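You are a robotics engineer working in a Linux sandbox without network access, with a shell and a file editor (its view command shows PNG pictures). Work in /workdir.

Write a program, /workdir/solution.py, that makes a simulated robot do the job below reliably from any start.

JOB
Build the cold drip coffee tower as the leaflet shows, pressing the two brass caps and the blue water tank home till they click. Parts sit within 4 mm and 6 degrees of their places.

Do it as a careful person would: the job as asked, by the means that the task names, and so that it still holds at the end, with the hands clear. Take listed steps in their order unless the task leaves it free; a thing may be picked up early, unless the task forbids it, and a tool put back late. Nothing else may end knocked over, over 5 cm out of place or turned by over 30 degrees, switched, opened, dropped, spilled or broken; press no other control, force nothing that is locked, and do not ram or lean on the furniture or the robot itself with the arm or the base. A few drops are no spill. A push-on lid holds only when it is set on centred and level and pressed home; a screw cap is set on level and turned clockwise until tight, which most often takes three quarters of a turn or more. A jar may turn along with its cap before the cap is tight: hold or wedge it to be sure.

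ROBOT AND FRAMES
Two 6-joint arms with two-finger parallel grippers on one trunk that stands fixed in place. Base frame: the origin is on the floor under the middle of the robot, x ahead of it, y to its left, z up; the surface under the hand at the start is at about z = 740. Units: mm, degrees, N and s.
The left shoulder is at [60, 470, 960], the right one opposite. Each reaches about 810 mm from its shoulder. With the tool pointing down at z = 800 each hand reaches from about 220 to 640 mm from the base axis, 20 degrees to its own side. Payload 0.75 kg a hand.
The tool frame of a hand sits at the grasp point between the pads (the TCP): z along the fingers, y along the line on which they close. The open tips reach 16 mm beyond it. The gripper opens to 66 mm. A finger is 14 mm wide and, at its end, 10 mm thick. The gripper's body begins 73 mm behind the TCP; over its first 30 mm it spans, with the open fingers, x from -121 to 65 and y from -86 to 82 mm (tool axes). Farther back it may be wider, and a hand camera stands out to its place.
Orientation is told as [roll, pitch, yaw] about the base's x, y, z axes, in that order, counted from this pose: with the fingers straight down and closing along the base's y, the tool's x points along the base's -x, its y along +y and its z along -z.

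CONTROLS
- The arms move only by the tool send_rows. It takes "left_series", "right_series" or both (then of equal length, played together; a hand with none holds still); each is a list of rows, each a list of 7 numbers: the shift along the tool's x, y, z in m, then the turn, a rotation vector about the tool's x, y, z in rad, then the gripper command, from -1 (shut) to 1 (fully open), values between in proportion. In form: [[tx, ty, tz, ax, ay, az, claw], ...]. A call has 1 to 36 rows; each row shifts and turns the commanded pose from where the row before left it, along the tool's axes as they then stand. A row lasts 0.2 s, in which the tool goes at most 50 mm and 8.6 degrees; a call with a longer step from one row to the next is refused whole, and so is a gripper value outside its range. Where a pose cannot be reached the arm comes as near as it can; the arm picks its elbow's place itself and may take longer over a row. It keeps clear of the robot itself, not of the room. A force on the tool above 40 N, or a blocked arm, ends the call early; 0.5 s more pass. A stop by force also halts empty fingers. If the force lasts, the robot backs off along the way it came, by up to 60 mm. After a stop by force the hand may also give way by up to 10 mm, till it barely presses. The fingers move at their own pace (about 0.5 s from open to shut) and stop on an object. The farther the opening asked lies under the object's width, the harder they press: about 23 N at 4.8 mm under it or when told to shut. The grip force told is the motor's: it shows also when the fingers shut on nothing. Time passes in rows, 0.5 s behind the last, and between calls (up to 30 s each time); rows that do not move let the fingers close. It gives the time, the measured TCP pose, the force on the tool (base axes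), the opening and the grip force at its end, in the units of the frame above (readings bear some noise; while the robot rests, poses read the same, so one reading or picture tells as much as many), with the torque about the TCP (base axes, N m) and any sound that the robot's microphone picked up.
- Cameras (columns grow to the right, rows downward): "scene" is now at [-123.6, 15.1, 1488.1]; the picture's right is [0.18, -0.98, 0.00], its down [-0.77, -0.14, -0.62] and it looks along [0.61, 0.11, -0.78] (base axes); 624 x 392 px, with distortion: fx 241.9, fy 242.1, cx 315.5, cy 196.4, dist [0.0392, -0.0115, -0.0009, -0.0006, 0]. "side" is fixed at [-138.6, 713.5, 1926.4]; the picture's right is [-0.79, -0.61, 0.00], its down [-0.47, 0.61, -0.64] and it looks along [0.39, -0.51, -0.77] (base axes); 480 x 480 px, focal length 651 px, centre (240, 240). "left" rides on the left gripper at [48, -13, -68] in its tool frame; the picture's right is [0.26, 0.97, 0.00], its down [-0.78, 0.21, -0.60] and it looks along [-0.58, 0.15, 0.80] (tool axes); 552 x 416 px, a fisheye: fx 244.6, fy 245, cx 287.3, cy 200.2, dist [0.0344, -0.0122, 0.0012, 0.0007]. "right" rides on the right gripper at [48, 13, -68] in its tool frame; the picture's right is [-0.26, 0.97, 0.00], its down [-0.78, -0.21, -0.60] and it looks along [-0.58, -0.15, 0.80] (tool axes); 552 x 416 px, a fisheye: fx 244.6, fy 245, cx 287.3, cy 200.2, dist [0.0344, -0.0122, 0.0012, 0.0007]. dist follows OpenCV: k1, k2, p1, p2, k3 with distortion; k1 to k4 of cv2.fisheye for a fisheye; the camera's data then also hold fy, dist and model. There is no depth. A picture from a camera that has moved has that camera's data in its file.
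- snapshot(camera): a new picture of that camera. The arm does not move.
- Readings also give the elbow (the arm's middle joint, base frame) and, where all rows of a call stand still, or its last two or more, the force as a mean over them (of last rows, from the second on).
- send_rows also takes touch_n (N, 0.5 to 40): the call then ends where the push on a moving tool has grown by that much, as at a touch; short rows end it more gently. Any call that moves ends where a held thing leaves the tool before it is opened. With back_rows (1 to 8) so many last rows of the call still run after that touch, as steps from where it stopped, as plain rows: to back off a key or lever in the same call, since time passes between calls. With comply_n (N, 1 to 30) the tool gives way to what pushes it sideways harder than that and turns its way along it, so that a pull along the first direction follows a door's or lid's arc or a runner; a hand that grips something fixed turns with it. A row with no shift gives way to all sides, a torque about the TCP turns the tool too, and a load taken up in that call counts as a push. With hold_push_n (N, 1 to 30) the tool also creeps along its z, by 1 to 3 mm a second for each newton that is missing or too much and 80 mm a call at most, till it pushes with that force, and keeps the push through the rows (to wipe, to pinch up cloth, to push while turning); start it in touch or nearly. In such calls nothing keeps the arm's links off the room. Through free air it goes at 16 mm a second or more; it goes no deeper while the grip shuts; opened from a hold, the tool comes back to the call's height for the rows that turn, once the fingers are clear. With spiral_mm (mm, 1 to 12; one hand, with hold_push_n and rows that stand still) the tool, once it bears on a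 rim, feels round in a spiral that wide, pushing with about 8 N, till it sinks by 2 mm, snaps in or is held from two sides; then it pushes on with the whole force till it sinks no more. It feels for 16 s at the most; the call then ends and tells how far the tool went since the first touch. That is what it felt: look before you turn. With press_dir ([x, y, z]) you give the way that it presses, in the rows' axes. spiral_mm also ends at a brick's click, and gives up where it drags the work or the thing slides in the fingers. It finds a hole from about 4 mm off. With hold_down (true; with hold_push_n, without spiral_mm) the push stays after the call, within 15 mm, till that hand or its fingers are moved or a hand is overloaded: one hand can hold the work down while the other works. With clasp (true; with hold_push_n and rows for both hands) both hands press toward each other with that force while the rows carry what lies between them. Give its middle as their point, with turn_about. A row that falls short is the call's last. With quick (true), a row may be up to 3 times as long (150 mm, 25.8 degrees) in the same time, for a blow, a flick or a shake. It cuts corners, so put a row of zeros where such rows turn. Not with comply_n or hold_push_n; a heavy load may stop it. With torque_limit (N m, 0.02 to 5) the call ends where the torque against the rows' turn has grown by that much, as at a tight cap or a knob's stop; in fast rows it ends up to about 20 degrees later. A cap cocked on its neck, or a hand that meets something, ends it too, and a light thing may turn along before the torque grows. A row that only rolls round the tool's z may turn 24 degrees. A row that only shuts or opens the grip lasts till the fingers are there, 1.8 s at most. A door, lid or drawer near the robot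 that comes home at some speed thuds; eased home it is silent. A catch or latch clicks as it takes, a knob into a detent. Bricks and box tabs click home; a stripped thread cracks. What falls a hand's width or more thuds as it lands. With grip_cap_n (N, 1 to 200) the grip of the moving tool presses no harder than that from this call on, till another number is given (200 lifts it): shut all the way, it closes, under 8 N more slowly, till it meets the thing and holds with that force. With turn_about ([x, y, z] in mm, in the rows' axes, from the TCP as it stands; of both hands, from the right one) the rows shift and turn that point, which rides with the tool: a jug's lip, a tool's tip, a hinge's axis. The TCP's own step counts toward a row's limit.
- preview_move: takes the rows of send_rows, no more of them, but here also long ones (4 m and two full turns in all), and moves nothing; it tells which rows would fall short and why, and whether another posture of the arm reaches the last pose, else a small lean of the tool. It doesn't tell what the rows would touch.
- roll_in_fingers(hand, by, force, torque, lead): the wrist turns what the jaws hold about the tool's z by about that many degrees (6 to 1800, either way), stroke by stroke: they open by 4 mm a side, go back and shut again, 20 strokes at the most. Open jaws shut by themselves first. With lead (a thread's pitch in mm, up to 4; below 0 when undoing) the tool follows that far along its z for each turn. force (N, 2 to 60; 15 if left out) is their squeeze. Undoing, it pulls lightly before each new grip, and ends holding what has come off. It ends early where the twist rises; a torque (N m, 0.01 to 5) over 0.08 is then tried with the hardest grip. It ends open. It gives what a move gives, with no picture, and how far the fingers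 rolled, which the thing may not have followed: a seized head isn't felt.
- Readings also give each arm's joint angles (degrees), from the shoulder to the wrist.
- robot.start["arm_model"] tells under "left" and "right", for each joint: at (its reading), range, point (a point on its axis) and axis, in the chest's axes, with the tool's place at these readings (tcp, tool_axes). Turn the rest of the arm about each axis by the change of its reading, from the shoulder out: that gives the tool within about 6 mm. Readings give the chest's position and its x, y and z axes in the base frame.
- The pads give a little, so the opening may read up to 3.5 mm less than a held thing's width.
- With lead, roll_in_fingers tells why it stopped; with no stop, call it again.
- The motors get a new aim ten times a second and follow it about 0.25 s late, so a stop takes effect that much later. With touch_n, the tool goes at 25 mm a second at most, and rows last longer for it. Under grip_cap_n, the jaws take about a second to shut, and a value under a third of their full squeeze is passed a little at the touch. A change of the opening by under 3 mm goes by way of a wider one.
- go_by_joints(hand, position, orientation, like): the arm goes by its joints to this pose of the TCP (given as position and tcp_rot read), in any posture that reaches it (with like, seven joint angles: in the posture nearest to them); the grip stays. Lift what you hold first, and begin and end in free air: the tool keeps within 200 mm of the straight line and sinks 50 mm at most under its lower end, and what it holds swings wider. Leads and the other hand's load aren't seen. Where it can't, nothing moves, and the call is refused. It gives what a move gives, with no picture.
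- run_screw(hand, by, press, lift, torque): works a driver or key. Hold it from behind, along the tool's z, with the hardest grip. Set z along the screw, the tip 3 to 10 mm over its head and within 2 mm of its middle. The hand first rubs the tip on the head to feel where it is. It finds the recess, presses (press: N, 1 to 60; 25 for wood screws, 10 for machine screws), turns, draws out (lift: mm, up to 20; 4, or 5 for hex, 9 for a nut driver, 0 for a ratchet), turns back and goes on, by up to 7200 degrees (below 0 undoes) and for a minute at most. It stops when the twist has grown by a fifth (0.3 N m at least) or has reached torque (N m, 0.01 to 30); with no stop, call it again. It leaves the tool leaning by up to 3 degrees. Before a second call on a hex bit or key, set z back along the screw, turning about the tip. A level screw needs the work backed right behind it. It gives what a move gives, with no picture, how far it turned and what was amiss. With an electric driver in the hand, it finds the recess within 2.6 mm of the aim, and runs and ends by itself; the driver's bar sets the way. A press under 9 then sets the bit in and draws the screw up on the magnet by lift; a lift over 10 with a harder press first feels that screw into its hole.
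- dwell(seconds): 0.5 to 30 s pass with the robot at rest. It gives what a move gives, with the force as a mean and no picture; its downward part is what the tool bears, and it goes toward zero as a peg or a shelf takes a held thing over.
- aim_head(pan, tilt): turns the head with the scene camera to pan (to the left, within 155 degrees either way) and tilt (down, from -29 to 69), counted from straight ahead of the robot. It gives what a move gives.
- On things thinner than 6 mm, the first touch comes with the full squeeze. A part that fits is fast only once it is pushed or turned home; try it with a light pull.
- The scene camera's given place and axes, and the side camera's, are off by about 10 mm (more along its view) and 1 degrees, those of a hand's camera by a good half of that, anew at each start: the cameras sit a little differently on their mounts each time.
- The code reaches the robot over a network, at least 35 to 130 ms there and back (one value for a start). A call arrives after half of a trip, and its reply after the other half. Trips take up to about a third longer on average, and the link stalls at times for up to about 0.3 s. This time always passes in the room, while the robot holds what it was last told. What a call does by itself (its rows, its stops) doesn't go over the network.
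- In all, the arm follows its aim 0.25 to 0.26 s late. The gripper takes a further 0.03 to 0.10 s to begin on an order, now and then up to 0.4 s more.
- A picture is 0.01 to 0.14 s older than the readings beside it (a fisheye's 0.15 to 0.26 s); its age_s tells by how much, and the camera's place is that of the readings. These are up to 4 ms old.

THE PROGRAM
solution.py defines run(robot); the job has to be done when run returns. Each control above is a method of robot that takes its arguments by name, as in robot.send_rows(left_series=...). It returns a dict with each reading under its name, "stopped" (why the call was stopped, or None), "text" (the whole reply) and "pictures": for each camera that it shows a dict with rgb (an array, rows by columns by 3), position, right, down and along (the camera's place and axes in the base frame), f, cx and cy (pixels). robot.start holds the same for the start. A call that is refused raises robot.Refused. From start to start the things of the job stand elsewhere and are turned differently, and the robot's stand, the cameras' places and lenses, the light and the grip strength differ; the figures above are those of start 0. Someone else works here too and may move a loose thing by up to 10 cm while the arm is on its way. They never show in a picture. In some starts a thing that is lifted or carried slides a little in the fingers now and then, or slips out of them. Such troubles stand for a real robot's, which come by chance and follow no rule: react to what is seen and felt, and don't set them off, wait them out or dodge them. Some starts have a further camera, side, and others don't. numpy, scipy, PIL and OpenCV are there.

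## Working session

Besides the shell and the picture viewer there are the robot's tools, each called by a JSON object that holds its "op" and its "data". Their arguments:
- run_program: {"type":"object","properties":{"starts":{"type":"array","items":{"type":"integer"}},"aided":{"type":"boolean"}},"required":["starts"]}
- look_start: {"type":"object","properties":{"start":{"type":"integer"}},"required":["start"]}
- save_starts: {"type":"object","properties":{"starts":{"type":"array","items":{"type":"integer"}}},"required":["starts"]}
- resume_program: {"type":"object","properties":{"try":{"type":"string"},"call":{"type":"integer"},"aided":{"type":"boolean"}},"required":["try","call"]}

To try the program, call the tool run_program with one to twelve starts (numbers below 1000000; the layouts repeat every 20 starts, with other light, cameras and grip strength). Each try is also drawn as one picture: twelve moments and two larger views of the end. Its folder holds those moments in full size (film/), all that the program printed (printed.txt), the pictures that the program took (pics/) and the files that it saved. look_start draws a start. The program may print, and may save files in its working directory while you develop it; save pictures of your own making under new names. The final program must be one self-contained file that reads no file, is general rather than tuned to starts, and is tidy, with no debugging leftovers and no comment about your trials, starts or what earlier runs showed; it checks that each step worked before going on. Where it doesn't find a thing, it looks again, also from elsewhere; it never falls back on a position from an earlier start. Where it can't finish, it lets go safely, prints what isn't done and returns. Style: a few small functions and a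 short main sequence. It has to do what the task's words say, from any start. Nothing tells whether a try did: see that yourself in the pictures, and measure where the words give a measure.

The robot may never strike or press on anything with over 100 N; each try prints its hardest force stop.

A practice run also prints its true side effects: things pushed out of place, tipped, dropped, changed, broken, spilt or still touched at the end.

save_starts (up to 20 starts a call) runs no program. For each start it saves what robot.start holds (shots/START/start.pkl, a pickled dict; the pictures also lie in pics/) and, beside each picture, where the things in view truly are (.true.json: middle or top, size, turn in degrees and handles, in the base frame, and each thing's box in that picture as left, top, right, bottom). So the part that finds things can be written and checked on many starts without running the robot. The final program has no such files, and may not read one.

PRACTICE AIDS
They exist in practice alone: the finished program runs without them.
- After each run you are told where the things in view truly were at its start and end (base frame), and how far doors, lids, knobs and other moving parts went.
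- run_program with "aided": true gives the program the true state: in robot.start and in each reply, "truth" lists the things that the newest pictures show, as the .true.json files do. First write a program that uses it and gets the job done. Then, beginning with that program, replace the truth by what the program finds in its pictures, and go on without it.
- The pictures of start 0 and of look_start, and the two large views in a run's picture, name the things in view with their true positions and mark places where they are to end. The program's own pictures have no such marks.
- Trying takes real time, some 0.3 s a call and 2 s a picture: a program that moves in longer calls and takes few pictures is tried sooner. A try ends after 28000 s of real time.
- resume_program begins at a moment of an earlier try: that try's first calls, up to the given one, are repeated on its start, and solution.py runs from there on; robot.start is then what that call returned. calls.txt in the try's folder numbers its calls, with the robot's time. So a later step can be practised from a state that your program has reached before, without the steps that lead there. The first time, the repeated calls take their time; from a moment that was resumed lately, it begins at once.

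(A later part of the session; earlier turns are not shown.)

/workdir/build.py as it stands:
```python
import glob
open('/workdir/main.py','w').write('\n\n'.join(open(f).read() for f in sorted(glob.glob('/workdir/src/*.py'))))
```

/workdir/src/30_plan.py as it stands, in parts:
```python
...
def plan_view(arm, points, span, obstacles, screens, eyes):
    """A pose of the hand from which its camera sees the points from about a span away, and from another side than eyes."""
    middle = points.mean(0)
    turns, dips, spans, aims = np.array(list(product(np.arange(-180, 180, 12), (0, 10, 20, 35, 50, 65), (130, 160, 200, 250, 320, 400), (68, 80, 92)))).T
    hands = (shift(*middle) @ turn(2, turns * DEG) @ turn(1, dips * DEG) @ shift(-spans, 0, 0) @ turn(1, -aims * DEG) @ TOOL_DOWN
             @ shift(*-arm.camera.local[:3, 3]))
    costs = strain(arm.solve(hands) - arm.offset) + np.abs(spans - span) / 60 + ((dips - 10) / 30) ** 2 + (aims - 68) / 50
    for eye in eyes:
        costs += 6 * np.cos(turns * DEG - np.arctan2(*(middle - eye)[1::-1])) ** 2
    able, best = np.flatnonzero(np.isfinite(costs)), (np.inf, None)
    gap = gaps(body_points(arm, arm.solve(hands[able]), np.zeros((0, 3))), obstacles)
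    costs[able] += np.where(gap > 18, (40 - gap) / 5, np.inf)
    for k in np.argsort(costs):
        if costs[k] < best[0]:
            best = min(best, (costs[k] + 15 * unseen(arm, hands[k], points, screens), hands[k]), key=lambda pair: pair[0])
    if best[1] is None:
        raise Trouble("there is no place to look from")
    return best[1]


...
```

```bash
cd /workdir; cat dev/h.py dev/x_shelf.py; cat dev/ev.sh dev/dt.sh dev/t_v.py dev/t_f.py
```

```text
"dev harness: runs main.run with logging only (truth, if there, is used for the log alone)"
import os; os.environ['OPENBLAS_NUM_THREADS']='1'
import sys,pickle,time,re,traceback,cProfile,resource; sys.path[:0]=['/workdir/dev','/workdir']
import main
from main import *
np.set_printoptions(precision=1,suppress=True,linewidth=220)
KINDS={k.name:k for k in [BASE]+PARTS}
def kname(n):
    w=n.split()
    if w[1]=='tower' and w[0] in('dark','pale'): return w[0]+' '+w[2]
    return 'filter' if 'filter' in n else w[-1]
PROFILE=False
class G: start=None; stop=9999; notes=[]; ev=[]; depth=0; pics=[]; npk=0; n=0; truth=[]; looks=[]; known={}; f=None; bench=None; t=0
def log(s,ev=False):
    if G.f is None: G.f=open('detail.txt','w')
    s=re.sub(r'\[ +','[',re.sub(r' +',' ',s)).replace(' ]',']'); G.f.write(('* ' if ev else '')+f'c{G.n} {s}\n'); G.f.flush()
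main.print=lambda s:log('PRINT '+s,True)
class Rec:
    def __init__(s,robot): s.robot=robot; s.start=robot.start; s.Refused=robot.Refused
    def __getattr__(s,n):
        f=getattr(s.robot,n)
        def g(**kw):
            if G.n>=G.stop: raise SystemExit
            r=f(**kw); G.n+=1; G.t=r['text'].split('t: ')[1].split()[0] if 't: ' in r['text'] else G.t
            if n=='snapshot': keep_pic(r['pictures'][kw['camera']])
            if n=='snapshot': G.truth=r.get('truth',[]); watch_truth()
            for l in r['text'].split('\n'):
                if not re.match(r'(t:|hardest press|stops so far|left_|right_|chest|head pan|taken|(left|right) joints allow)',l): log('TEXT '+l[:150],'snap' not in l)
            return r
        return g
def watch_truth():
    held=[t.kind.name for t in (G.bench.things if G.bench else []) if t.parent and not isinstance(t.parent,Thing)]
    for t in G.truth:
        k=kname(t['name']); L=G.known.setdefault(k,[]); c=np.array(t['centre']); d=[norm(c-p) for p in L]
        if len(L)<(2 if 'post' in k or k=='cap' else 1) and min(d,default=99)>8: L.append(c); continue
        i=int(np.argmin(d))
        if d[i]>4 and k not in held and k!=getattr(G,'just',None): log(f'MOVED {k} {L[i]} -> {c} tilt {t["tilt"]}',True)
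        if d[i]>4 and len(L)>1 and k in held:
            h=[x for x in G.bench.things if x.kind.name==k and x.parent and not isinstance(x.parent,Thing)]; i=getattr(G,'hi',i) if getattr(G,'hk',None) is h[0] else i; G.hi,G.hk=i,h[0]
        L[i]=c
    G.just=held[0] if held else None
def true_of(th):
    c=apply(th.pose(),[0,0,th.kind.height/2]); T=[t for t in G.truth if kname(t['name'])==th.kind.name]
    return min(T,key=lambda t:norm(t['centre']-c)) if T else None
def vs(th):
    t=true_of(th)
    return f" e{apply(th.pose(),[0,0,th.kind.height/2])-t['centre']} lean {lean_of(th.pose())/DEG:.1f}/{t['tilt']} foot {t['foot_top_z'][0]-740:.0f}" if t else ''
_look=Bench.look
def look(b,arm,focus=None):
    G.bench=b; G.notes=[]; before=arm.camera.pose(); p0=focus.pose() if focus else None; G.sup={}; fit=_look(b,arm,focus); d=untwist(inverse(before)@arm.camera.pose())
    fr=sys._getframe(1)
    while fr.f_code.co_name in('g','sight','glance','<listcomp>'): fr=fr.f_back
    S=fr.f_locals.get('self'); S=S if isinstance(S,Setting) else None; s=f'L{len(G.looks)} {fr.f_code.co_name} {arm.name[0]} j{norm(d[:3]):.1f}/{norm(d[3:])/DEG:.1f}'; ev=False
    if focus:
        u=untwist(inverse(p0)@focus.pose()); s+=f' {focus.kind.name} {fit.support:.2f}/{fit.count} d{norm(u[:3]):.1f}/{norm(u[3:5])/DEG:.1f}'+vs(focus); ev=norm(u[:3])>9
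        if S: s+=f' off {S.off()[:3,3]} mis {S.misfit():.1f}'
        elif 'carry' in fr.f_locals: u=untwist(inverse(arm.hand.pose())@focus.pose()@fr.f_locals['carry'].grip); s+=f' rel {u[:3]} {u[3:]/DEG}'
        s+=f' op {arm.opening} F{np.round(arm.force)}' if arm.opening<64 else ''
    else: s+=' '+' '.join(f'{t.kind.name[0]}{t.kind.name[-3:]}:{f.support:.2f}' for t,f in G.sup.items() if f.count>20)
    log(s,ev)
    G.looks.append(dict(notes=G.notes,h=arm.name,n=G.n,cam=arm.camera.pose(),hand=arm.hand.pose(),opening=arm.opening,truth=G.truth,fn=fr.f_code.co_name,q=arm.q,read=arm.read,ways=arm.ways.copy(),command=arm.command.copy(),force=arm.force,
        focus=b.things.index(focus) if focus else None,things=[(t.kind.name,t.pose(),G.sup[t].support if t in G.sup else None,t.parent is arm.hand,t.placed,t.lost) for t in b.things]))
    return fit
Bench.look=look
_measure=Bench.measure
def measure(b,arm,node,*a,**k):
    fit=_measure(b,arm,node,*a,**k)
    if isinstance(node,Thing) and hasattr(G,'sup'): G.sup[node]=fit
    return fit
Bench.measure=measure
def wrapf(owner,name,before=None,after=None):
    f=getattr(owner,name)
    def g(*a,**k):
        if before: before(*a)
        r=f(*a,**k)
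        if after: after(r,*a)
        return r
    setattr(owner,name,g)
def tilt_of(P): return np.arccos(-P[2,2])/DEG
wrapf(main,'fit_part',lambda b,k,s:log(f'== {k.name} t{G.t} cpu{time.process_time():.0f}'))
wrapf(main,'take',lambda b,t,c:log(f'take {t.kind.name} {c.arm.name} cost {c.cost:.1f} {"RELAY" if isinstance(c.goal,Spot) else ""} at {t.pose()[:3,3]} lean {lean_of(t.pose())/DEG:.0f} hand tilt {tilt_of(t.pose()@c.grip):.0f}/{tilt_of(c.grip):.0f}'))
wrapf(main,'find',None,lambda r,k,v,*a:log(f'find {k.name} {r[1]:.2f} {apply(r[0],k.middle)} tilt {lean_of(r[0])/DEG:.0f} views {len(v)}'))
wrapf(Bench,'search',lambda b,t:log(f'search {t.kind.name}'),lambda r,b,t:log(f'found {t.kind.name}'+vs(t),True))
wrapf(main,'leave',lambda b:log('leave '+', '.join(f'{a.name} {a.offset/DEG}' for a in b.arms)))
def keep_pic(p,flush=False):
    if p is not None: G.pics.append(dict({k:v for k,v in p.items() if k!='rgb'},jpg=cv2.imencode('.jpg',np.ascontiguousarray(p['rgb'][...,::-1]),[cv2.IMWRITE_JPEG_QUALITY,95,cv2.IMWRITE_JPEG_SAMPLING_FACTOR,cv2.IMWRITE_JPEG_SAMPLING_FACTOR_444])[1]))
    if len(G.pics)==100 or flush: pickle.dump(G.pics,open(f'shots{G.npk}.pkl','wb')); G.npk+=1; G.pics=[]
def idx(n): return None if n is None else n.parent.name if isinstance(n.parent,Arm) else n.slot.start//6
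def event(owner,name,args):
    f=getattr(owner,name)
    def g(s,*a,**k):
        if not G.depth: G.ev.append((name,)+args(s,*a,**k))
        elif name=='note': G.notes.append((name,)+args(s,*a,**k))
        G.depth+=1
        try: return f(s,*a,**k)
        finally: G.depth-=1
    setattr(owner,name,g)
event(Arm,'note',lambda s,r:(s.name,{k:v for k,v in r.items() if k.startswith(s.name+'_')},s.ways.copy(),getattr(s,'command',np.zeros(6)).copy(),s.grip))
event(Bench,'look',lambda s,arm,focus=None:(arm.name,idx(focus),len(G.looks),[(idx(t),t.kind.name,t.lost,t.placed) for t in s.things]))
event(Bench,'measure',lambda s,arm,node,*a,guess=None,**k:(arm.name,idx(node),None if guess is None else inverse(arm.camera.pose())@guess))
for n in('waver','shake'): event(Thing,n,lambda s,*mm:(idx(s),*mm))
event(Thing,'grasp',lambda s,arm:(idx(s),arm.name))
event(Thing,'lay',lambda s,pose:(idx(s),pose,G.bench.base.pose()))
event(Thing,'rest',lambda s,parent,pose,*mm:(idx(s),idx(parent),pose,mm,s.pose(),G.bench.base.pose()))
event(Thing,'put',lambda s,parent,pose:(idx(s),idx(parent),pose))
event(Thing,'loosen',lambda s,dev:(idx(s),dev))
class P(pickle.Pickler):
    def persistent_id(s,o): return o.name if isinstance(o,Kind) else 'link' if isinstance(o,Link) else 'pic' if isinstance(o,Picture) else None
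def checkpoint(b,what,obj=None):
    with open(f'ck{G.n}_{what}.pkl','wb') as f: P(f).dump((b,obj))
def restore(robot,path):
    link=Link(robot)
    class U(pickle.Unpickler):
        def persistent_load(s,i): return link if i=='link' else None if i=='pic' else KINDS[i]
    b,obj=U(open(path,'rb')).load(); link.arms=b.arms; G.bench=b; return b,obj
wrapf(main,'fit_part',lambda b,k,s:checkpoint(b,k.name.replace(' ','')))
wrapf(Setting,'insert',lambda s:s.kind in(PALE_SHELF,CAP,TANK,FILTER) and checkpoint(s.bench,'enter'+s.kind.name.replace(' ',''),s))
def finish(b):
    steps=STEPS[sum(t.placed for t in b.things)-1:]
    try:
        while steps: main.fit_part(b,steps[0][0],Site(b,*steps[0])); steps=steps[1:]
    except Trouble as t: log(f'PRINT Not done {t}',True)
    main.leave(b)
def run(robot,job=None):
    t0=time.time(); cv2.setNumThreads(1); pr=cProfile.Profile()
    import ctypes
        for n in('scipy_openblas_set_num_threads64_','scipy_openblas_set_num_threads','openblas_set_num_threads'):
            if hasattr(ctypes.CDLL(l),n): getattr(ctypes.CDLL(l),n)(1)
    if PROFILE: pr.enable()
    try: (job or main.run)(Rec(robot))
    except SystemExit: pass
    except Exception: log('CRASH '+traceback.format_exc()[-900:],True)
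    log(f'END looks {len(G.looks)} t{G.t} wall {time.time()-t0:.0f} cpu {time.process_time():.0f} mem {resource.getrusage(0).ru_maxrss//1000}',True); PROFILE and pr.dump_stats('prof.out'); pickle.dump(G.looks,open('log.pkl','wb')); keep_pic(None,True)
    pickle.dump(dict(ev=G.ev,start=dict(robot.start,pictures={h:robot.start['pictures'].get(h) for h in('left','right')})),open('events.pkl','wb'))
from h import *
import h
def errs(S):
    P=np.array([apply(inverse(S.goal.pose()@S.spin),apply(p.pose(),[0,0,89])) for p in S.goal.supports]); return (P[np.argsort(-P[:,0])]-[[72,0,0],[-72,0,0]])[:,:2]
def rel(S):
    P=np.array([apply(inverse(S.thing.pose()),apply(p.pose(),[0,0,89])) for p in S.goal.supports]); P=P[np.argsort(-P[:,0])]-[[72,0,0],[-72,0,0]]; return f'{P[0]} {P[1]}'
def tru(S):
    t=true_of(S.thing); return f"T {t['foot_top_z'][0]-941:.0f} {t['foot_top_z'][1]-950:.0f}"
def through(S,stops):
    arm=S.arm; path=[]; start=arm.hand.pose(); h0=S.off()[2,3]; R=S.place()[:3,:3]; last=np.zeros(3)
    for xy,hh in stops:
        to=R@np.r_[xy,0]+UP*(hh-h0); n=int(norm(to-last)/2.5)+1
        path+=[arm.solve(shift(*(last+(to-last)*(k+1)/n))@start) for k in range(n)]; last=to
    arm.follow(path)
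def line_up(S,hover,onward):
    for _ in range(4):
        for _ in range(3):
            S.arm.poise(S.hand(hover),shift(*(S.place()[:3,:3]@np.r_[onward,0]))@S.hand(0))
            if S.misfit()<0.7: break
        S.sight()
        if S.misfit()<0.9: return
def trial(S,v):
    e=errs(S); d=e[0,0]-e[1,0]; S.aside=S.slant=np.eye(4); mid=''
    if v<2:
        S.line_up(); r0=rel(S)
        if v==0: S.lower(12); S.glance(); mid=rel(S)
        S.lower(4)
    else:
        S.slant=turn(1,2.5*DEG); S.aside=shift(*(0.8*e[0]),0); go=0.8*(e[1]-e[0]); line_up(S,28,go); r0=rel(S)
        if v==2: through(S,[((0,0),11.5),(go,7),(go,2)])
        else:
            S.lower(9.5); S.glance(); mid=rel(S)+' '+tru(S)
            P=[apply(inverse(S.thing.pose()),apply(p.pose(),[0,0,89])) for p in S.goal.supports]; b=min(P,key=lambda p:p[0])-[-72,0,0]
            through(S,[(b[:2],7),(b[:2],2)])
    S.glance(0.8); log(f'X v{v} d {d:.1f} eye {np.arctan2(*apply(inverse(S.place()),S.eye)[1::-1])/DEG:.0f} | {r0} | {mid} | {rel(S)} | {tru(S)} F{S.arm.force.round()}')
    S.lower(35); S.unsettle(); S.change_view()
_ins=Setting.insert
def insert(S):
    if S.kind is PALE_SHELF and S.goal.supports and not getattr(G,'did',0):
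        G.did=1
        for k in range(G.trials): trial(S,(k+k//4)%4)
        S.aside=S.slant=np.eye(4)
    _ins(S)
Setting.insert=insert; G.trials=24
#!/bin/bash
# ev.sh RUN [max lines per start]: events of each start
for d in /workdir/runs/$1*; do echo "## $(basename $d) relays $(grep -c RELAY $d/detail.txt)"; grep '^\*' $d/detail.txt | cut -c3-170 | awk -v n=${2:-12} '{a[NR]=$0} END{for(i=1;i<=NR;i++) if(i<=n-2||i>NR-2) print a[i]; else if(i==n-1) print "..."}'; done
#!/bin/bash
# dt.sh RUNDIR FROM TO : detail lines between two call numbers
awk -v a=$2 -v b=$3 '{s=$0; sub(/^\* /,"",s); split(s,w," "); n=substr(w[1],2)+0; if(n>=a&&n<=b) print s}' /workdir/runs/$1/detail.txt | cut -c1-${4:-170}
from t_f import *
import lk
for r in (242,243,247,248,249,250,253,255):
  for what in ('enterpaleshelf',)+(('entercap',) if r>248 else ()):
    b,S=ck(f'028_start{r}',what); S.aside=S.slant=np.eye(4); pic=Picture(lk.data(f'028_start{r}',0)); out=''
    for a in b.arms: a.picture=pic
    eye=S.arm.camera.pose()[:3,3]; t0=time.time()
    for k in range(3 if 'shelf' in what else 1):
        def travel(arm,pose): G.pose=pose
        b.travel=travel; W=S.watcher; poses=[shift(0,0,h)@S.place() for h in (0,S.kind.entry+10)]
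        b.watch(W,S.thing,poses,130,[eye],[(PALM,S.hand(0)),(PALM,raised(S.kind,S.hand(0)))]); eye=(G.pose@W.camera.local)[:3,3]; e=apply(inverse(S.place()),eye)
        pts=np.vstack([apply(p,h.skin(20)) for p in poses for h in S.kind.shape.hulls])
        out+=f' | az {np.arctan2(e[1],e[0])/DEG:.0f} r {norm(e[:2]):.0f} z {e[2]:.0f} hid {unseen(W,G.pose,pts,[]):.2f} str {strain(W.solve(G.pose)):.1f}'
    print(r,what[5:],out,f'{time.time()-t0:.1f}s')
import h,pickle,glob
from h import *
class R: start={}
def ck(run,what,i=0):
    f=sorted(glob.glob(f'/workdir/runs/{run}/ck*_{what}.pkl'),key=lambda s:int(s.split('/ck')[-1].split('_')[0]))[i]; return restore(R,f)
if __name__=='__main__':
    b,_=ck('028_start248','cap',1); L=pickle.load(open('/workdir/runs/028_start248/log.pkl','rb')); arm=b.arms[1]
    for i in (185,187,188,189,190,191):
        q=L[i]['q']; _,el,wr,tool=arm.frames(q); P=apply(el,FOREARM_SKIN)
        cap=[t for t in b.things if t.kind is CAP and t.placed][0]; c=apply(inverse(el),apply(cap.pose(),[0,0,20])); c2=apply(inverse(tool),apply(cap.pose(),[0,0,20]))
        print(i,q/DEG,gaps(np.float32(P[None]),b.obstacles()),'cap top in forearm',c,'in tool',c2, gaps(np.float32(apply(tool,hand_points(44))[None]),[o for o in b.obstacles() if o[1][2,3]>800]))
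```

{"op": "resume_program", "data": {"try": "028_start243", "call": 423, "aided": true}}

```text
start 243: the program ran to its end; ended at 769 s after 0 calls; force stops 0; side effects: tower high is still touched; picture: runs/032_start243/film.png
truly, at the start (base frame, mm): coffee tower base middle [431.0, -85.0, 759.0], turned 108.0 degrees; dark tower post middle [579.0, 371.0, 811.0], turned -119.0 degrees; pale tower post middle [523.0, 269.0, 802.0], turned -119.0 degrees; dark tower post middle [551.0, 320.0, 811.0], turned -119.0 degrees; pale tower post middle [496.0, 218.0, 802.0], turned -119.0 degrees; dark tower shelf middle [469.0, -317.0, 758.0], turned -96.0 degrees; pale tower shelf middle [558.0, -326.0, 758.0], turned -96.0 degrees; small glass beaker middle [482.0, 103.0, 775.0], turned 5.0 degrees; amber coffee funnel middle [340.0, 415.0, 770.0], turned -98.0 degrees; steel filter disc middle [312.0, 279.0, 754.0], turned -18.0 degrees; white drip dish middle [386.0, 276.0, 748.0], turned 95.0 degrees; brass drip nozzle middle [291.0, 4.0, 757.0], turned 1.0 degrees; wooden tank lid middle [333.0, 170.0, 753.0], turned 106.0 degrees; brass post cap middle [588.0, -44.0, 750.0], turned 158.0 degrees; brass post cap middle [595.0, -92.0, 750.0], turned 96.0 degrees; blue water tank middle [365.0, -487.0, 776.0], turned -175.0 degrees
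truly, at the end (base frame, mm): coffee tower base middle [431.0, -85.0, 759.0], turned 108.0 degrees; dark tower post middle [454.0, -154.0, 820.0], turned -84.0 degrees; pale tower post middle [409.0, -16.0, 911.0], turned -156.0 degrees; dark tower post middle [409.0, -17.0, 820.0], turned -98.0 degrees; pale tower post middle [454.0, -155.0, 911.0], turned 133.0 degrees; dark tower shelf middle [432.0, -85.0, 857.0], turned -72.0 degrees; pale tower shelf middle [435.0, -91.0, 988.0], turned -72.0 degrees; small glass beaker middle [432.0, -86.0, 795.0], turned 2.0 degrees; amber coffee funnel middle [433.0, -86.0, 873.0], turned -42.0 degrees; steel filter disc middle [432.0, -85.0, 880.0], turned 65.0 degrees; white drip dish middle [433.0, -85.0, 905.0], turned 163.0 degrees; brass drip nozzle middle [291.0, 4.0, 757.0], turned 1.0 degrees; wooden tank lid middle [333.0, 170.0, 753.0], turned 106.0 degrees; brass post cap middle [588.0, -44.0, 750.0], turned 158.0 degrees; brass post cap middle [595.0, -92.0, 750.0], turned 96.0 degrees; blue water tank middle [365.0, -487.0, 776.0], turned -175.0 degrees
```

```bash
cd /workdir; cat src/20_picture.py src/08_shapes.py
```

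```text
# ---------------------------------------------------------------- pictures

class Picture:
    """A hand camera's fisheye picture, with its edges. Pixels and directions in it are complex numbers."""

    def __init__(self, data):
        angles = np.linspace(0.01, 1.3, 40)
        radii, flat = angles * np.polyval([*data["dist"][::-1], 1], angles ** 2), np.tan(angles / 2)
        self.lens = np.float32(np.polyfit(flat ** 2, radii / flat, 4))
        self.f, self.fy, self.centre = float(data["f"]), float(data["fy"]), complex(data["cx"], data["cy"])
        self.rgb, self.grains = data["rgb"], {}

    @lru_cache(2)
    def tones(self):
        """Brightness and two colour contrasts, and the light that an edge's steepness is told against."""
        tones = cv2.GaussianBlur(np.float32(self.rgb), (0, 0), 0.7) @ np.float32([[0.33, 0.8, -0.4], [0.34, 0, 0.8], [0.33, -0.8, -0.4]])
        return tones, cv2.GaussianBlur(tones[..., 0], (0, 0), 2) + 25

    def grain(self, blur=0):
        """For each pixel, the normal of the edge there with its angle doubled, up to 127 long."""
        if blur and blur not in self.grains:
            self.grains[blur] = np.int8(cv2.GaussianBlur(np.float32(self.grain()), (0, 0), blur).round())
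        elif blur not in self.grains:
            tones, light = self.tones()
            doubled = (cv2.Sobel(tones, -1, 1, 0) + 1j * cv2.Sobel(tones, -1, 0, 1)) ** 2 @ np.complex64([1 / 64] * 3)
            self.grains[0] = np.int8(pairs(127 * doubled / (abs(doubled) + (0.02 * light) ** 2)).round())
        return self.grains[blur]

    def project(self, points):
        """Pixels for points in the camera's axes."""
        x, y, z = np.moveaxis(points, -1, 0)
        far = np.sqrt(x * x + y * y + z * z) + 1e-4
        scale = np.polyval(self.lens, np.minimum((far - z) / (far + z), 0.6)) / (far + z)
        return x * scale * self.f + 1j * (y * scale * self.fy) + self.centre

    def shows(self, pixels):
        height, width, _ = self.rgb.shape
        return (abs(pixels - self.centre) < 265) & (abs(pixels.real - width / 2) < width / 2 - 5) & (abs(pixels.imag - height / 2) < height / 2 - 5)

    def lines(self, points, ways):
        """Pixels for points on lines, and the lines' normals there."""
        pixels = self.project(points)
        along = self.project(points + 0.2 * ways) - pixels
        return pixels, along * (1j / (abs(along) + 1e-9))

    def support(self, pixels, normals, blur=0):
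        """From -1 to 1: whether an edge with such a normal passes each pixel."""
        grain, doubled = pick(self.grain(blur), pixels), normals * normals / 127
        return grain[..., 0] * doubled.real + grain[..., 1] * doubled.imag

    def nearest_edges(self, pixels, normals, reach):
        """How far along each normal the best edge lies, and how clear it is (0 to 1)."""
        (tones, light), offsets = self.tones(), np.arange(-reach - 2, reach + 2.1, 0.5)
        tones = sum(pick(tones, pixels[:, None] + (offsets + 1j * k) * normals[:, None], cv2.INTER_LINEAR) for k in (-1.2, 0, 1.2))
        steep = norm(tones[:, 4:] - tones[:, :-4], axis=-1) / 6 / pick(light, pixels)[:, None]
        before, at, after, offsets = steep[:, :-2], steep[:, 1:-1], steep[:, 2:], offsets[3:-3]
        peaks = at * ((at > before) & (at >= after))
        best = np.arange(len(pixels)), np.argmax(peaks / (peaks + 0.05) * np.exp(-0.8 * (offsets / reach) ** 2), 1)
        between = (before - after)[best] / np.minimum((before - 2 * at + after)[best], -1e-9)
        return offsets[best[1]] + np.clip(between, -1, 1) / 4, peaks[best] ** 2 / (peaks[best] ** 2 + 0.015 ** 2)


def pairs(numbers):
    return np.ascontiguousarray(numbers, np.complex64)[..., None].view(np.float32)


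def pick(image, pixels, how=cv2.INTER_NEAREST):
    values = cv2.remap(image, pairs(np.atleast_2d(pixels)), None, how, borderMode=cv2.BORDER_REPLICATE)
    return values.reshape(pixels.shape + image.shape[2:])


def hidden(points, eye, shape, grow):
    """Which points the shape hides from eye, all in its own axes."""
    rays, to, covered = points - eye, shape.balls[:, :3] - eye, np.zeros(len(points), bool)
    near = (to ** 2).sum(1) - np.maximum(rays @ to.T, 0) ** 2 / (rays ** 2).sum(1, keepdims=True) < (shape.balls[:, 3] + 3) ** 2
    for k in np.flatnonzero(near.any(0)):
        covered[near[:, k]] |= shape.hulls[k].hides(points[near[:, k]], eye, grow)
    return covered


def visible_outline(picture, shape, pose, screens):
    """The shape's outline, less what it and the screens hide. Poses are told from the camera."""
    eye = inverse(pose)[:3, 3]
    points, ways = shape.outline(eye, 3 * norm(shape.balls[:, :3] - eye, axis=1).mean() / picture.f)
    keep = picture.shows(picture.project(apply(pose, points))) & ~hidden(points, eye, shape, -0.2)
    for screen, place in screens if keep.any() else ():
        back = inverse(place)
        keep[keep] = ~hidden(apply(back @ pose, points[keep]), back[:3, 3], screen, 1.0)
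    return points[keep], ways[keep]


def pixel_slopes(picture, pose, points):
    """How the points' pixels move with each of the six twists of the pose."""
    moved = picture.project(apply(pose @ SMALL_TWISTS, points))
    return (moved[:6] - moved[6]).T / 1e-4


@dataclass
class Fit:
    """A shape's pose as fitted in a picture, how much of its outline bears it out, and what that tells."""
    pose: np.ndarray = None
    support: float = 0.0
    count: int = 0
    information: np.ndarray = None
    pull: np.ndarray = None

    @property
    def good(self):
        return self.support > 0.35 and self.count > 20

    @property
    def evidence(self):
        return (self.support - 0.2) * self.count


def roughly_align(picture, shape, pose, cov, screens, reach):
    """Tries many poses within cov, up to some pixels away. Returns the one best borne out by edges, and its outline."""
    while True:
        outline = visible_outline(picture, shape, pose, screens)
        if len(outline[0]) < 12:
            return pose, outline
        some = RANDOM.permutation(len(outline[0]))[:160]
        points, ways = outline[0][some], outline[1][some]
        pixels, normals = picture.lines(apply(pose, points), ways @ pose[:3, :3].T)
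        slopes = pixel_slopes(picture, pose, points)
        leash = (slopes.conj().T @ slopes).real / len(points) / reach ** 2
        near = cov @ inverse(np.eye(6) + leash @ cov)
        sizes, axes = np.linalg.eigh((near + near.T) / 2)
        root = axes * np.sqrt(np.maximum(sizes, 0))
        swings = np.sqrt(np.maximum(np.linalg.eigvalsh(root.T @ leash @ root), 0)) * reach
        if swings.max() < 0.6:
            return pose, outline
        blur = int(np.clip(round(swings.max() / 4), 0, 4))
        draws = np.float32(RANDOM.normal(size=(int(min(np.prod(1 + 2.5 * swings / (1 + blur)) * 8, 5000)), 6))) * 1.3
        draws[0] = 0
        scores = picture.support(np.complex64(pixels) + draws @ np.complex64(slopes @ root).T, np.complex64(normals), blur).mean(1)
        best = np.argmax(scores * np.exp(-0.01 * (draws ** 2).sum(1)))
        pose, reach = pose @ twist(root @ draws[best]), min(reach, swings.max()) / 2.5


def outline_bias(pose, points):
    """Covariance of the error that blur and an inexact shape leave in a fitted pose, however many points are used."""
    middle = points.mean(0)
    ray, size = middle - inverse(pose)[:3, 3], norm(points - middle, axis=1).mean()
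    blur = 0.1 + 0.001 * norm(ray)
    root = np.c_[adjoint(shift(*middle)) * spread(blur, 3 * blur / size / DEG), np.r_[ray * 2 * blur / size, 0, 0, 0]]
    return root @ root.T


def track(picture, shape, expected, cov, screens, guess=None, reach=12):
    """Fits a shape's outline to the picture's edges, near a pose that is expected with covariance cov."""
    pose, (points, ways) = roughly_align(picture, shape, expected if guess is None else guess, cov, screens, reach)
    if len(points) < 12:
        return Fit(pose)
    for band in (3, 2.5, 2, 1.5):
        pixels, normals = picture.lines(apply(pose, points), ways @ pose[:3, :3].T)
        offsets, clarity = picture.nearest_edges(pixels, normals, band)
        slopes = (pixel_slopes(picture, pose, points) * normals.conj()[:, None]).real
        step = untwist(inverse(expected) @ pose)
        offsets = offsets + slopes @ step
        variance = 0.4 ** 2 + (0.25 * picture.f / norm(apply(pose, points), axis=1)) ** 2
        for _ in range(4):
            weights = clarity / (1 + ((offsets - slopes @ step) / (0.4 * band)) ** 2)
            trust = weights / variance / (1 + weights.sum() / 30)
            information, pull = slopes.T @ (trust[:, None] * slopes), slopes.T @ (trust * offsets)
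            step = cov @ np.linalg.solve(np.eye(6) + information @ cov, pull)
        pose = expected @ twist(step)
    pixels, normals = picture.lines(apply(pose, points), ways @ pose[:3, :3].T)
    discount = inverse(np.eye(6) + information @ outline_bias(pose, points))
    return Fit(pose, picture.support(pixels, normals).mean(), len(points), discount @ information, discount @ pull)


# ---------------------------------------------------------------- shapes

class Hull:
    """A convex solid, as the planes that bound it."""

    def __init__(self, corners):
        self.corners = np.array(corners, float)
        self.planes = np.unique(ConvexHull(self.corners).equations.round(5), axis=0).astype(np.float32)
        self.middle = (self.corners.min(0) + self.corners.max(0)) / 2

    def heights(self, points):
        """How far rows of points lie outside each plane: (planes, points)."""
        return self.planes[:, :3] @ np.float32(points).T + self.planes[:, 3:]

    @cache
    def skin(self, step):
        """Points all over the surface, at most a step apart."""
        points = []
        for face in self.corners[ConvexHull(self.corners).simplices]:
            count = int(norm(face - np.roll(face, 1, 0), axis=1).max() / step * 2) + 1
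            points += [np.array([i, j, count - i - j]) @ face / count for i in range(count + 1) for j in range(count + 1 - i)]
        points = np.vstack([self.corners, points])
        return points[np.unique(np.round(points / step), axis=0, return_index=True)[1]]

    def hides(self, points, eye, grow):
        """Which points lie behind the solid, grown by so much."""
        near, far = self.heights([eye]) - grow, self.heights(points) - grow
        share = near / np.where(near == far, 1e-9, near - far)
        enter = np.where(near > 0, np.where(far < 0, share, 2), 0).max(0)
        leave = np.where((far > 0) & (near <= 0), share, 1).min(0)
        return enter < leave


@dataclass
class Shape:
    """Solids, and the straight edges, rings (x, radius, z) and turned walls (x, r0, z0, r1, z1) that show."""
    hulls: tuple = ()
    edges: tuple = ()
    rings: tuple = ()
    walls: tuple = ()

    def __add__(self, other):
        return Shape(self.hulls + other.hulls, self.edges + other.edges, self.rings + other.rings, self.walls + other.walls)

    @cached_property
    def corners(self):
        return np.vstack([hull.corners for hull in self.hulls])

    @cached_property
    def balls(self):
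        """Middle and radius of a ball round each solid."""
        return np.array([(*hull.middle, norm(hull.corners - hull.middle, axis=1).max()) for hull in self.hulls])

    def outline(self, eye, step):
        """Points along all lines that could show from eye, and the lines' directions there."""
        lines = list(self.edges)
        for x, r0, z0, r1, z1 in self.walls:
            graze = (r0 + (r1 - r0) * (eye[2] - z0) / (z1 - z0)) / np.hypot(eye[0] - x, eye[1])
            for side in (-1, 1) if abs(graze) < 1 else ():
                angle = np.arctan2(eye[1], eye[0] - x) + side * np.arccos(graze)
                lines.append([(x + r * np.cos(angle), r * np.sin(angle), z) for r, z in ((r0, z0), (r1, z1))])
        starts, ends = np.array(lines, float).reshape(-1, 2, 3).transpose(1, 0, 2)
        line, share = divide(np.int32(norm(ends - starts, axis=1) / step))
        spans = (ends - starts)[line]
        circles = np.array(self.rings, float).reshape(-1, 3)
        ring, angle = divide(np.maximum(np.int32(2 * np.pi * circles[:, 1] / step), 4))
        (x, radius, z), cos, sin = circles[ring].T, np.cos(2 * np.pi * angle), np.sin(2 * np.pi * angle)
        return (np.vstack([starts[line] + share[:, None] * spans, np.array([x + radius * cos, radius * sin, z]).T]),
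                np.vstack([spans / norm(spans, axis=1, keepdims=True), np.array([-sin, cos, 0 * z]).T]))


def divide(counts):
    """Divides some lines into so many pieces each: the line of every piece, and how far along it its middle lies."""
    line = np.repeat(np.arange(len(counts)), counts)
    return line, (np.cumsum(counts)[line] - np.arange(len(line)) - 0.5) / counts[line]


def lathe(*profile, x=0):
    """A turned shape from its (radius, height) corners, bottom first."""
    walls = tuple((x, *a, *b) for a, b in zip(profile, profile[1:]) if b[1] > a[1])
    angles = np.arange(16) * np.pi / 8
    hulls = tuple(Hull([(x + r * np.cos(a), r * np.sin(a), z) for r, z in ((r0, z0), (r1, z1)) for a in angles])
                  for _, r0, z0, r1, z1 in walls)
    return Shape(hulls, (), tuple((x, r, z) for r, z in profile), walls)


def rings(*circles, x=0):
    return Shape(rings=tuple((x, r, z) for r, z in circles))


def prism(bottom, top):
    """The solid between two outlines with as many corners each."""
    edges = [pair for face in (bottom, top) for pair in zip(face, face[1:] + face[:1])] + list(zip(bottom, top))
    return Shape((Hull(bottom + top),), tuple(edges))


def block(xs, ys, zs):
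    corners = [(xs[0], ys[0]), (xs[1], ys[0]), (xs[1], ys[1]), (xs[0], ys[1])]
    return prism(*([(x, y, z) for x, y in corners] for z in zs))


def slab(length, width, low, high):
    return block((-length / 2, length / 2), (-width / 2, width / 2), (low, high))
```

```bash
cd /workdir; cut -c1-220 runs/032_start243/detail.txt | grep -E ' X |END|CRASH'; sed -n 1,30p runs/032_start243/detail.txt | cut -c1-200
```

```text
* c0 CRASH ind, self.hand(0)))])
* c0 END looks 0 t0 wall 0 cpu 1 mem 165
* c0 CRASH ind, self.hand(0)))])
 ^^^^^^^^^^^^^^^^^^^^^^^^^^^^^^^^^^^^^^^^^^^^^^^^^^^^^^^^^^^^^^^^^^^^^^^^^^^^^^^^^
 File "/workdir/main.py", line 1268, in watch
 self.travel(arm, plan_view(arm, points, span, obstacles, self.other(arm).body() + self.screens(thing), eyes))
 ~~~~~~~~~^^^^^^^^^^^^^^^^^^^^^^^^^^^^^^^^^^^^^^^^^^^^^^^^^^^^^^^^^^^^^^^^^^^^^^^^^^^^^^^^^^
 File "/workdir/main.py", line 1108, in plan_view
 best = min(best, (costs[k] + 15 * unseen(arm, hands[k], points, screens), hands[k]), key=lambda pair: pair[0])
 ~~~~~~^^^^^^^^^^^^^^^^^^^^^^^^^^^^^^^^
 File "/workdir/main.py", line 1091, in unseen
 return np.any([~arm.picture.shows(arm.picture.project(apply(inverse(camera), points))), *covered], 0).mean()
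 ^^^^^^^^^^^^^^^^^
AttributeError: 'NoneType' object has no attribute 'shows'

* c0 END looks 0 t0 wall 0 cpu 1 mem 165
```

```bash
cd /workdir; export OPENBLAS_NUM_THREADS=1
sed -i 's/b,obj=U(open(path,.rb.)).load(); link.arms=b.arms; G.bench=b; return b,obj/b,obj=U(open(path,"rb")).load(); link.arms=b.arms; G.bench=b\n    for a in b.arms:\n        if hasattr(robot,"snapshot"): a.picture=link.picture(a.name)\n    return b,obj/' dev/h.py
cd dev; python3 t_v.py; cd ..; sed -i 's|np.abs(spans - span) / 60|np.abs(spans - span) / 30|' src/30_plan.py; python3 build.py; cd dev; python3 t_v.py
```

```text
242 paleshelf  | az -86 r 252 z 58 hid 0.00 str 1.1 | az 179 r 245 z 58 hid 0.00 str 0.8 | az -86 r 252 z 58 hid 0.00 str 1.1 0.3s
243 paleshelf  | az 71 r 195 z 15 hid 0.00 str 1.4 | az -14 r 237 z 101 hid 0.00 str 0.5 | az 71 r 195 z 15 hid 0.00 str 1.4 0.4s
247 paleshelf  | az -91 r 240 z 101 hid 0.00 str 0.8 | az -20 r 249 z 58 hid 0.02 str 0.8 | az -114 r 239 z 101 hid 0.00 str 0.8 0.3s
248 paleshelf  | az 87 r 241 z 58 hid 0.02 str 0.8 | az 2 r 302 z 124 hid 0.00 str 0.5 | az 87 r 241 z 58 hid 0.02 str 0.8 0.4s
249 paleshelf  | az -97 r 205 z 15 hid 0.00 str 1.6 | az -15 r 237 z 101 hid 0.00 str 0.6 | az -109 r 205 z 15 hid 0.00 str 1.3 0.3s
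249 cap  | az 3 r 237 z 105 hid 0.00 str 0.1 0.2s
250 paleshelf  | az -105 r 240 z 101 hid 0.00 str 0.8 | az -35 r 250 z 58 hid 0.00 str 1.1 | az -117 r 239 z 101 hid 0.00 str 0.9 0.4s
250 cap  | az -7 r 237 z 105 hid 0.00 str 0.0 0.2s
253 paleshelf  | az -96 r 251 z 58 hid 0.00 str 1.1 | az -2 r 236 z 101 hid 0.00 str 0.6 | az -84 r 240 z 101 hid 0.00 str 0.9 0.3s
253 cap  | az 80 r 238 z 105 hid 0.00 str 0.0 0.2s
255 paleshelf  | az -103 r 251 z 58 hid 0.00 str 0.8 | az 174 r 244 z 58 hid 0.00 str 0.8 | az -103 r 251 z 58 hid 0.00 str 0.8 0.2s
255 cap  | az 36 r 249 z 62 hid 0.00 str 0.9 0.1s
242 paleshelf  | az -86 r 252 z 58 hid 0.00 str 1.1 | az 179 r 245 z 58 hid 0.00 str 0.8 | az -86 r 252 z 58 hid 0.00 str 1.1 0.3s
243 paleshelf  | az 71 r 195 z 15 hid 0.00 str 1.4 | az -14 r 237 z 101 hid 0.00 str 0.5 | az 71 r 195 z 15 hid 0.00 str 1.4 0.4s
247 paleshelf  | az -91 r 240 z 101 hid 0.00 str 0.8 | az -20 r 249 z 58 hid 0.02 str 0.8 | az -114 r 239 z 101 hid 0.00 str 0.8 0.3s
248 paleshelf  | az 87 r 241 z 58 hid 0.02 str 0.8 | az -10 r 252 z 15 hid 0.02 str 1.1 | az 87 r 241 z 58 hid 0.02 str 0.8 0.4s
249 paleshelf  | az -97 r 205 z 15 hid 0.00 str 1.6 | az -15 r 237 z 101 hid 0.00 str 0.6 | az -109 r 205 z 15 hid 0.00 str 1.3 0.3s
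249 cap  | az 3 r 237 z 105 hid 0.00 str 0.1 0.2s
250 paleshelf  | az -105 r 240 z 101 hid 0.00 str 0.8 | az -35 r 250 z 58 hid 0.00 str 1.1 | az -117 r 239 z 101 hid 0.00 str 0.9 0.4s
250 cap  | az -7 r 237 z 105 hid 0.00 str 0.0 0.1s
253 paleshelf  | az -96 r 205 z 15 hid 0.00 str 1.4 | az -2 r 236 z 101 hid 0.00 str 0.6 | az -96 r 205 z 15 hid 0.00 str 1.4 0.3s
253 cap  | az 80 r 238 z 105 hid 0.00 str 0.0 0.2s
255 paleshelf  | az -103 r 205 z 15 hid 0.00 str 1.1 | az 174 r 244 z 58 hid 0.00 str 0.8 | az -103 r 205 z 15 hid 0.00 str 1.1 0.2s
255 cap  | az 24 r 203 z 19 hid 0.00 str 1.1 0.1s
```

```bash
cd /workdir; sed -n '/^def plan_view/,/^def body_points/p' src_028/30_plan.py; sed -n '/def watch/,/def tour/p' src_028/40_bench.py; grep -n -B2 -A8 'watch(' src_028/50_job.py
```

```text
def plan_view(arm, points, span, obstacles, screens, eyes):
    """A pose of the hand from which its camera sees the points from about a span away, and from another side than eyes."""
    middle = points.mean(0)
    turns, dips, spans = np.array(list(product(np.arange(-180, 180, 12) * DEG, np.radians([8, 20, 35, 50, 65]), (130, 160, 200, 250, 320, 400)))).T
    hands = (shift(*middle) @ turn(2, turns) @ turn(1, dips) @ shift(-spans, 0, 0) @ turn(1, -68 * DEG) @ TOOL_DOWN
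             @ shift(*-arm.camera.local[:3, 3]))
    costs = strain(arm.solve(hands) - arm.offset) + np.abs(spans - span) / 60 + (dips / (30 * DEG)) ** 2
    for eye in eyes:
        costs += 6 * np.cos(turns - np.arctan2(*(middle - eye)[1::-1])) ** 2
    able = np.flatnonzero(np.isfinite(costs))
    gap = gaps(body_points(arm, arm.solve(hands[able]), np.zeros((0, 3))), obstacles)
    costs[able] += np.where(gap > 18, (40 - gap) / 5, np.inf)
    for k in np.flatnonzero(np.isfinite(costs)):
        eye = (hands[k] @ arm.camera.local)[:3, 3]
        costs[k] += 12 * np.any([hidden(apply(inverse(pose), points), apply(inverse(pose), eye), shape, 0)
                                 for shape, pose in screens], 0).mean()
    if not np.isfinite(costs.min()):
        raise Trouble("there is no place to look from")
    return hands[costs.argmin()]


def body_points(arm, path, load):
    def watch(self, arm, thing, pose, span, eyes, busy=()):
        """Brings the arm's camera to where it would see the thing at a pose, clear of the busy shapes."""
        points = apply(pose, np.vstack([hull.skin(15) for hull in thing.kind.shape.hulls]))
        arm.grip, obstacles = OPEN, self.obstacles() + self.other(arm).body() + list(busy)
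        self.travel(arm, plan_view(arm, points, span, obstacles, self.other(arm).body() + self.screens(thing), eyes))

    def tour(self, arm, scatter):
185-        bench.travel(arm, self.hand(kind.entry + 25), self.hand(0))
186-        with suppress(Trouble):
187:            bench.watch(self.watcher, thing, self.place(), 130, [arm.camera.pose()[:3, 3]],
188-                        [(PALM, self.hand(0)), (PALM, raised(kind, self.hand(0)))])
189-        self.sight(1)
190-        bench.link.sounds.clear()
191-        self.enter()
192-        self.seat()
193-        self.let_go()
194-        self.check()
195-
```

{"op": "resume_program", "data": {"try": "028_start243", "call": 423, "aided": true}}

```text
start 243: the program ran to its end; ended at 1122 s after 196 calls; force stops 0; side effects: tower high is still touched; picture: runs/033_start243/film.png
truly, at the start (base frame, mm): coffee tower base middle [431.0, -85.0, 759.0], turned 108.0 degrees; dark tower post middle [579.0, 371.0, 811.0], turned -119.0 degrees; pale tower post middle [523.0, 269.0, 802.0], turned -119.0 degrees; dark tower post middle [551.0, 320.0, 811.0], turned -119.0 degrees; pale tower post middle [496.0, 218.0, 802.0], turned -119.0 degrees; dark tower shelf middle [469.0, -317.0, 758.0], turned -96.0 degrees; pale tower shelf middle [558.0, -326.0, 758.0], turned -96.0 degrees; small glass beaker middle [482.0, 103.0, 775.0], turned 5.0 degrees; amber coffee funnel middle [340.0, 415.0, 770.0], turned -98.0 degrees; steel filter disc middle [312.0, 279.0, 754.0], turned -18.0 degrees; white drip dish middle [386.0, 276.0, 748.0], turned 95.0 degrees; brass drip nozzle middle [291.0, 4.0, 757.0], turned 1.0 degrees; wooden tank lid middle [333.0, 170.0, 753.0], turned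 106.0 degrees; brass post cap middle [588.0, -44.0, 750.0], turned 158.0 degrees; brass post cap middle [595.0, -92.0, 750.0], turned 96.0 degrees; blue water tank middle [365.0, -487.0, 776.0], turned -175.0 degrees
truly, at the end (base frame, mm): coffee tower base middle [431.0, -85.0, 759.0], turned 108.0 degrees; dark tower post middle [454.0, -154.0, 819.0], turned -84.0 degrees; pale tower post middle [409.0, -17.0, 911.0], turned -155.0 degrees; dark tower post middle [409.0, -17.0, 819.0], turned -98.0 degrees; pale tower post middle [453.0, -154.0, 911.0], turned 133.0 degrees; dark tower shelf middle [432.0, -85.0, 856.0], turned -72.0 degrees; pale tower shelf middle [435.0, -85.0, 978.0], turned -71.0 degrees; small glass beaker middle [432.0, -86.0, 795.0], turned 2.0 degrees; amber coffee funnel middle [433.0, -86.0, 873.0], turned -42.0 degrees; steel filter disc middle [432.0, -85.0, 880.0], turned 65.0 degrees; white drip dish middle [433.0, -85.0, 904.0], turned 163.0 degrees; brass drip nozzle middle [291.0, 4.0, 757.0], turned 1.0 degrees; wooden tank lid middle [333.0, 170.0, 753.0], turned 106.0 degrees; brass post cap middle [588.0, -44.0, 750.0], turned 158.0 degrees; brass post cap middle [595.0, -92.0, 750.0], turned 96.0 degrees; blue water tank middle [365.0, -487.0, 776.0], turned -175.0 degrees
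```

```bash
cd /workdir; cut -c1-220 runs/033_start243/detail.txt | grep -E ' X |END|CRASH'; sed -n 1,24p runs/033_start243/detail.txt | cut -c1-170
```

```text
c27 X v0 d 1.7 eye -14 | [0.7 0.1 -15.8] [-1.1 -0.4 -15.6] | [2. 2. -6.9] [0.3 1.4 -6.6] | [2.2 5.4 -3.2] [0.4 4.6 -2.8] | T 9 10 F[7. 7. 17.]
c44 X v0 d 1.8 eye 70 | [0.8 0.6 -16.4] [-0.9 0.7 -16.8] | [2.3 2.5 -4.1] [0.5 2.3 -5.] | [0.6 4.3 -1.6] [-1.1 4.4 -1.4] | T 9 10 F[1. 0. 11.]
c61 X v1 d 1.9 eye -2 | [0.8 -0.8 -14.] [-1.2 -0.4 -15.] | | [0.4 0.5 -0.] [-1.5 0.2 5.8] | T -1 10 F[10. 9. 15.]
c87 X v1 d 1.7 eye 70 | [1.8 1.4 -17.] [-0.6 1.4 -16.4] | | [0.9 3.5 -7.9] [-1.4 3. -0.2] | T 8 21 F[12. 13. 7.]
c102 X v2 d 2.5 eye -25 | [0.8 -0.2 -20.2] [-1.6 0. -25.1] | | [1.3 -0.6 8.4] [-1.2 -0. 3.9] | T 0 6 F[13. 15. 2.]
c122 X v2 d 2.5 eye 70 | [1.3 0.3 -18.2] [-1. 0.3 -23.7] | | [1. 1.6 0.2] [-1.4 2. -1.4] | T 9 10 F[10. 10. 4.]
c135 X v0 d 2.1 eye -24 | [1.9 -0.2 -15.8] [-0.2 -0.1 -16.8] | [2. 2.3 -10.1] [-0.1 2.2 -8.1] | [1.9 3.9 -10.7] [0.1 2.7 -1.9] | T 7 23 F[12. 13. 10.]
c147 X v1 d 1.8 eye 71 | [0.7 0.5 -14.6] [-1.2 0.5 -14.3] | | [1.4 0.7 -0.2] [-0.5 -0.1 0.8] | T 8 10 F[14. 15. 6.]
c172 X v2 d 2.0 eye -26 | [1. 0.3 -18.9] [-1.2 0.2 -22.3] | | [0.9 1.7 0.] [-1.3 0.5 1.3] | T 6 10 F[13. 17. 6.]
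c191 X v0 d 2.2 eye 71 | [0.8 -0.2 -17.2] [-1.8 0.1 -14.6] | [0.9 0.7 -4.2] [-1.7 1.1 -0.9] | [0.6 1.5 -0.5] [-1.9 1.9 4.1] | T 4 10 F[14. 18. 6.]
* c196 END looks 86 t1121.5 wall 340 cpu 15 mem 210
c4 L0 change_view r j0.5/0.0 pale shelf 0.91/400 d0.6/0.2 e[2. 4.3 1.8] lean 0.5/0 foot 243 off [-5.1 -0.6 44.3] mis 5.1 op 55.1 F[8. 7. 1.]
c5 L1 change_view l j0.9/0.1 pale shelf 0.83/240 d1.9/0.2 e[3. 3.3 0.6] lean 0.4/0 foot 244 off [-6.2 -1.3 43.1] mis 6.4
c8 L2 change_view r j0.2/0.0 pale shelf 0.91/396 d0.2/0.1 e[2.5 4.1 0.6] lean 0.1/0 foot 247 off [-6.5 -1.8 46.1] mis 6.8 op 55.1 F[4. 3. -0.]
c9 L3 change_view l j1.8/0.2 pale shelf 0.65/204 d0.5/0.1 e[2.8 4. 0.9] lean 0.1/0 foot 247 off [-6.7 -2.4 46.4] mis 7.2
c13 L4 line_up r j0.1/0.0 pale shelf 0.91/399 d0.2/0.1 e[2.6 3.4 1.] lean 0.5/0 foot 227 off [1. 0.5 26.5] mis 1.1 op 55.1 F[2. 2. -3.]
c14 L5 line_up l j0.4/0.0 pale shelf 0.76/206 d0.2/0.0 e[2.8 3.3 0.] lean 0.5/0 foot 227 off [0.9 0.2 26.5] mis 1.0
c18 L6 line_up r j0.1/0.0 pale shelf 0.91/394 d0.1/0.1 e[3.2 3.9 0.8] lean 0.1/0 foot 224 off [0. -1. 24.3] mis 1.4 op 55.1 F[11. 11. 1.]
c19 L7 line_up l j0.2/0.0 pale shelf 0.73/205 d0.2/0.0 e[3.2 3.8 1.] lean 0.1/0 foot 224 off [-0.1 -1. 24.5] mis 1.4
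c22 L8 line_up r j0.1/0.0 pale shelf 0.90/395 d0.1/0.0 e[2.9 3.7 0.3] lean 0.2/0 foot 225 off [0.3 0.3 24.8] mis 0.6 op 55.1 F[14. 14. 2.]
c23 L9 line_up l j0.2/0.0 pale shelf 0.74/205 d0.2/0.0 e[2.9 3.6 0.4] lean 0.2/0 foot 225 off [0.2 0.2 24.9] mis 0.5
c25 L10 trial r j0.1/0.0 pale shelf 0.90/394 d0.1/0.0 e[3.1 3.9 0.5] lean 0.5/1 foot 215 op 55.1 F[12. 12. 2.]
c27 L11 trial r j0.0/0.0 pale shelf 0.89/396 d0.1/0.3 e[3.1 3.8 2.9] lean 1.6/2 foot 210 op 55.1 F[7. 7. 17.]
c27 X v0 d 1.7 eye -14 | [0.7 0.1 -15.8] [-1.1 -0.4 -15.6] | [2. 2. -6.9] [0.3 1.4 -6.6] | [2.2 5.4 -3.2] [0.4 4.6 -2.8] | T 9 10 F[7. 7. 17.]
c31 L12 change_view r j0.2/0.1 pale shelf 0.89/402 d0.2/0.0 e[2.3 3.9 1.2] lean 1.8/2 foot 235 off [-1.9 -7. 35.7] mis 8.3 op 55.1 F[-4. -4. -2.]
c32 L13 change_view l j1.9/0.4 pale shelf 0.66/238 d0.7/0.1 e[2.5 3.3 1.2] lean 1.9/2 foot 235 off [-2.6 -7. 35.7] mis 8.6
c36 L14 line_up r j0.0/0.0 pale shelf 0.91/396 d0.0/0.1 e[2.4 3.1 3.4] lean 0.2/0 foot 222 off [0.4 -0.4 24.9] mis 0.6 op 55.1 F[4. 3. 4.]
c37 L15 line_up l j0.5/0.1 pale shelf 0.73/243 d1.5/0.1 e[2.5 4.8 2.1] lean 0.2/0 foot 222 off [1.1 -0.7 23.6] mis 1.3
c39 L16 line_up r j0.1/0.0 pale shelf 0.90/393 d0.1/0.0 e[2.6 4.6 1.8] lean 0.2/0 foot 225 off [-0.1 -0.4 26.3] mis 0.5 op 55.1 F[2. 3. 4.]
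c40 L17 line_up l j0.1/0.0 pale shelf 0.74/248 d0.3/0.0 e[2.8 4.7 1.5] lean 0.2/0 foot 225 off [0. -0.6 26.] mis 0.6
c42 L18 trial r j0.1/0.0 pale shelf 0.90/396 d0.1/0.1 e[2.9 4.9 -0.6] lean 0.3/1 foot 215 op 55.1 F[11. 11. 3.]
c44 L19 trial r j0.0/0.0 pale shelf 0.89/383 d0.1/0.2 e[3.2 5. 1.5] lean 1.0/1 foot 210 op 55.1 F[1. 0. 11.]
c44 X v0 d 1.8 eye 70 | [0.8 0.6 -16.4] [-0.9 0.7 -16.8] | [2.3 2.5 -4.1] [0.5 2.3 -5.] | [0.6 4.3 -1.6] [-1.1 4.4 -1.4] | T 9 10 F[1. 0. 11.]
c48 L20 change_view r j0.0/0.0 pale shelf 0.91/396 d0.1/0.1 e[2.2 4.8 0.] lean 0.8/1 foot 233 off [-0.3 -5.1 32.5] mis 5.5 op 55.1 F[-4. -3. -2.]
c49 L21 change_view l j1.6/0.2 pale shelf 0.78/211 d1.2/0.1 e[2.7 4.4 1.] lean 0.8/1 foot 233 off [-1. -5.6 33.5] mis 6.0
```

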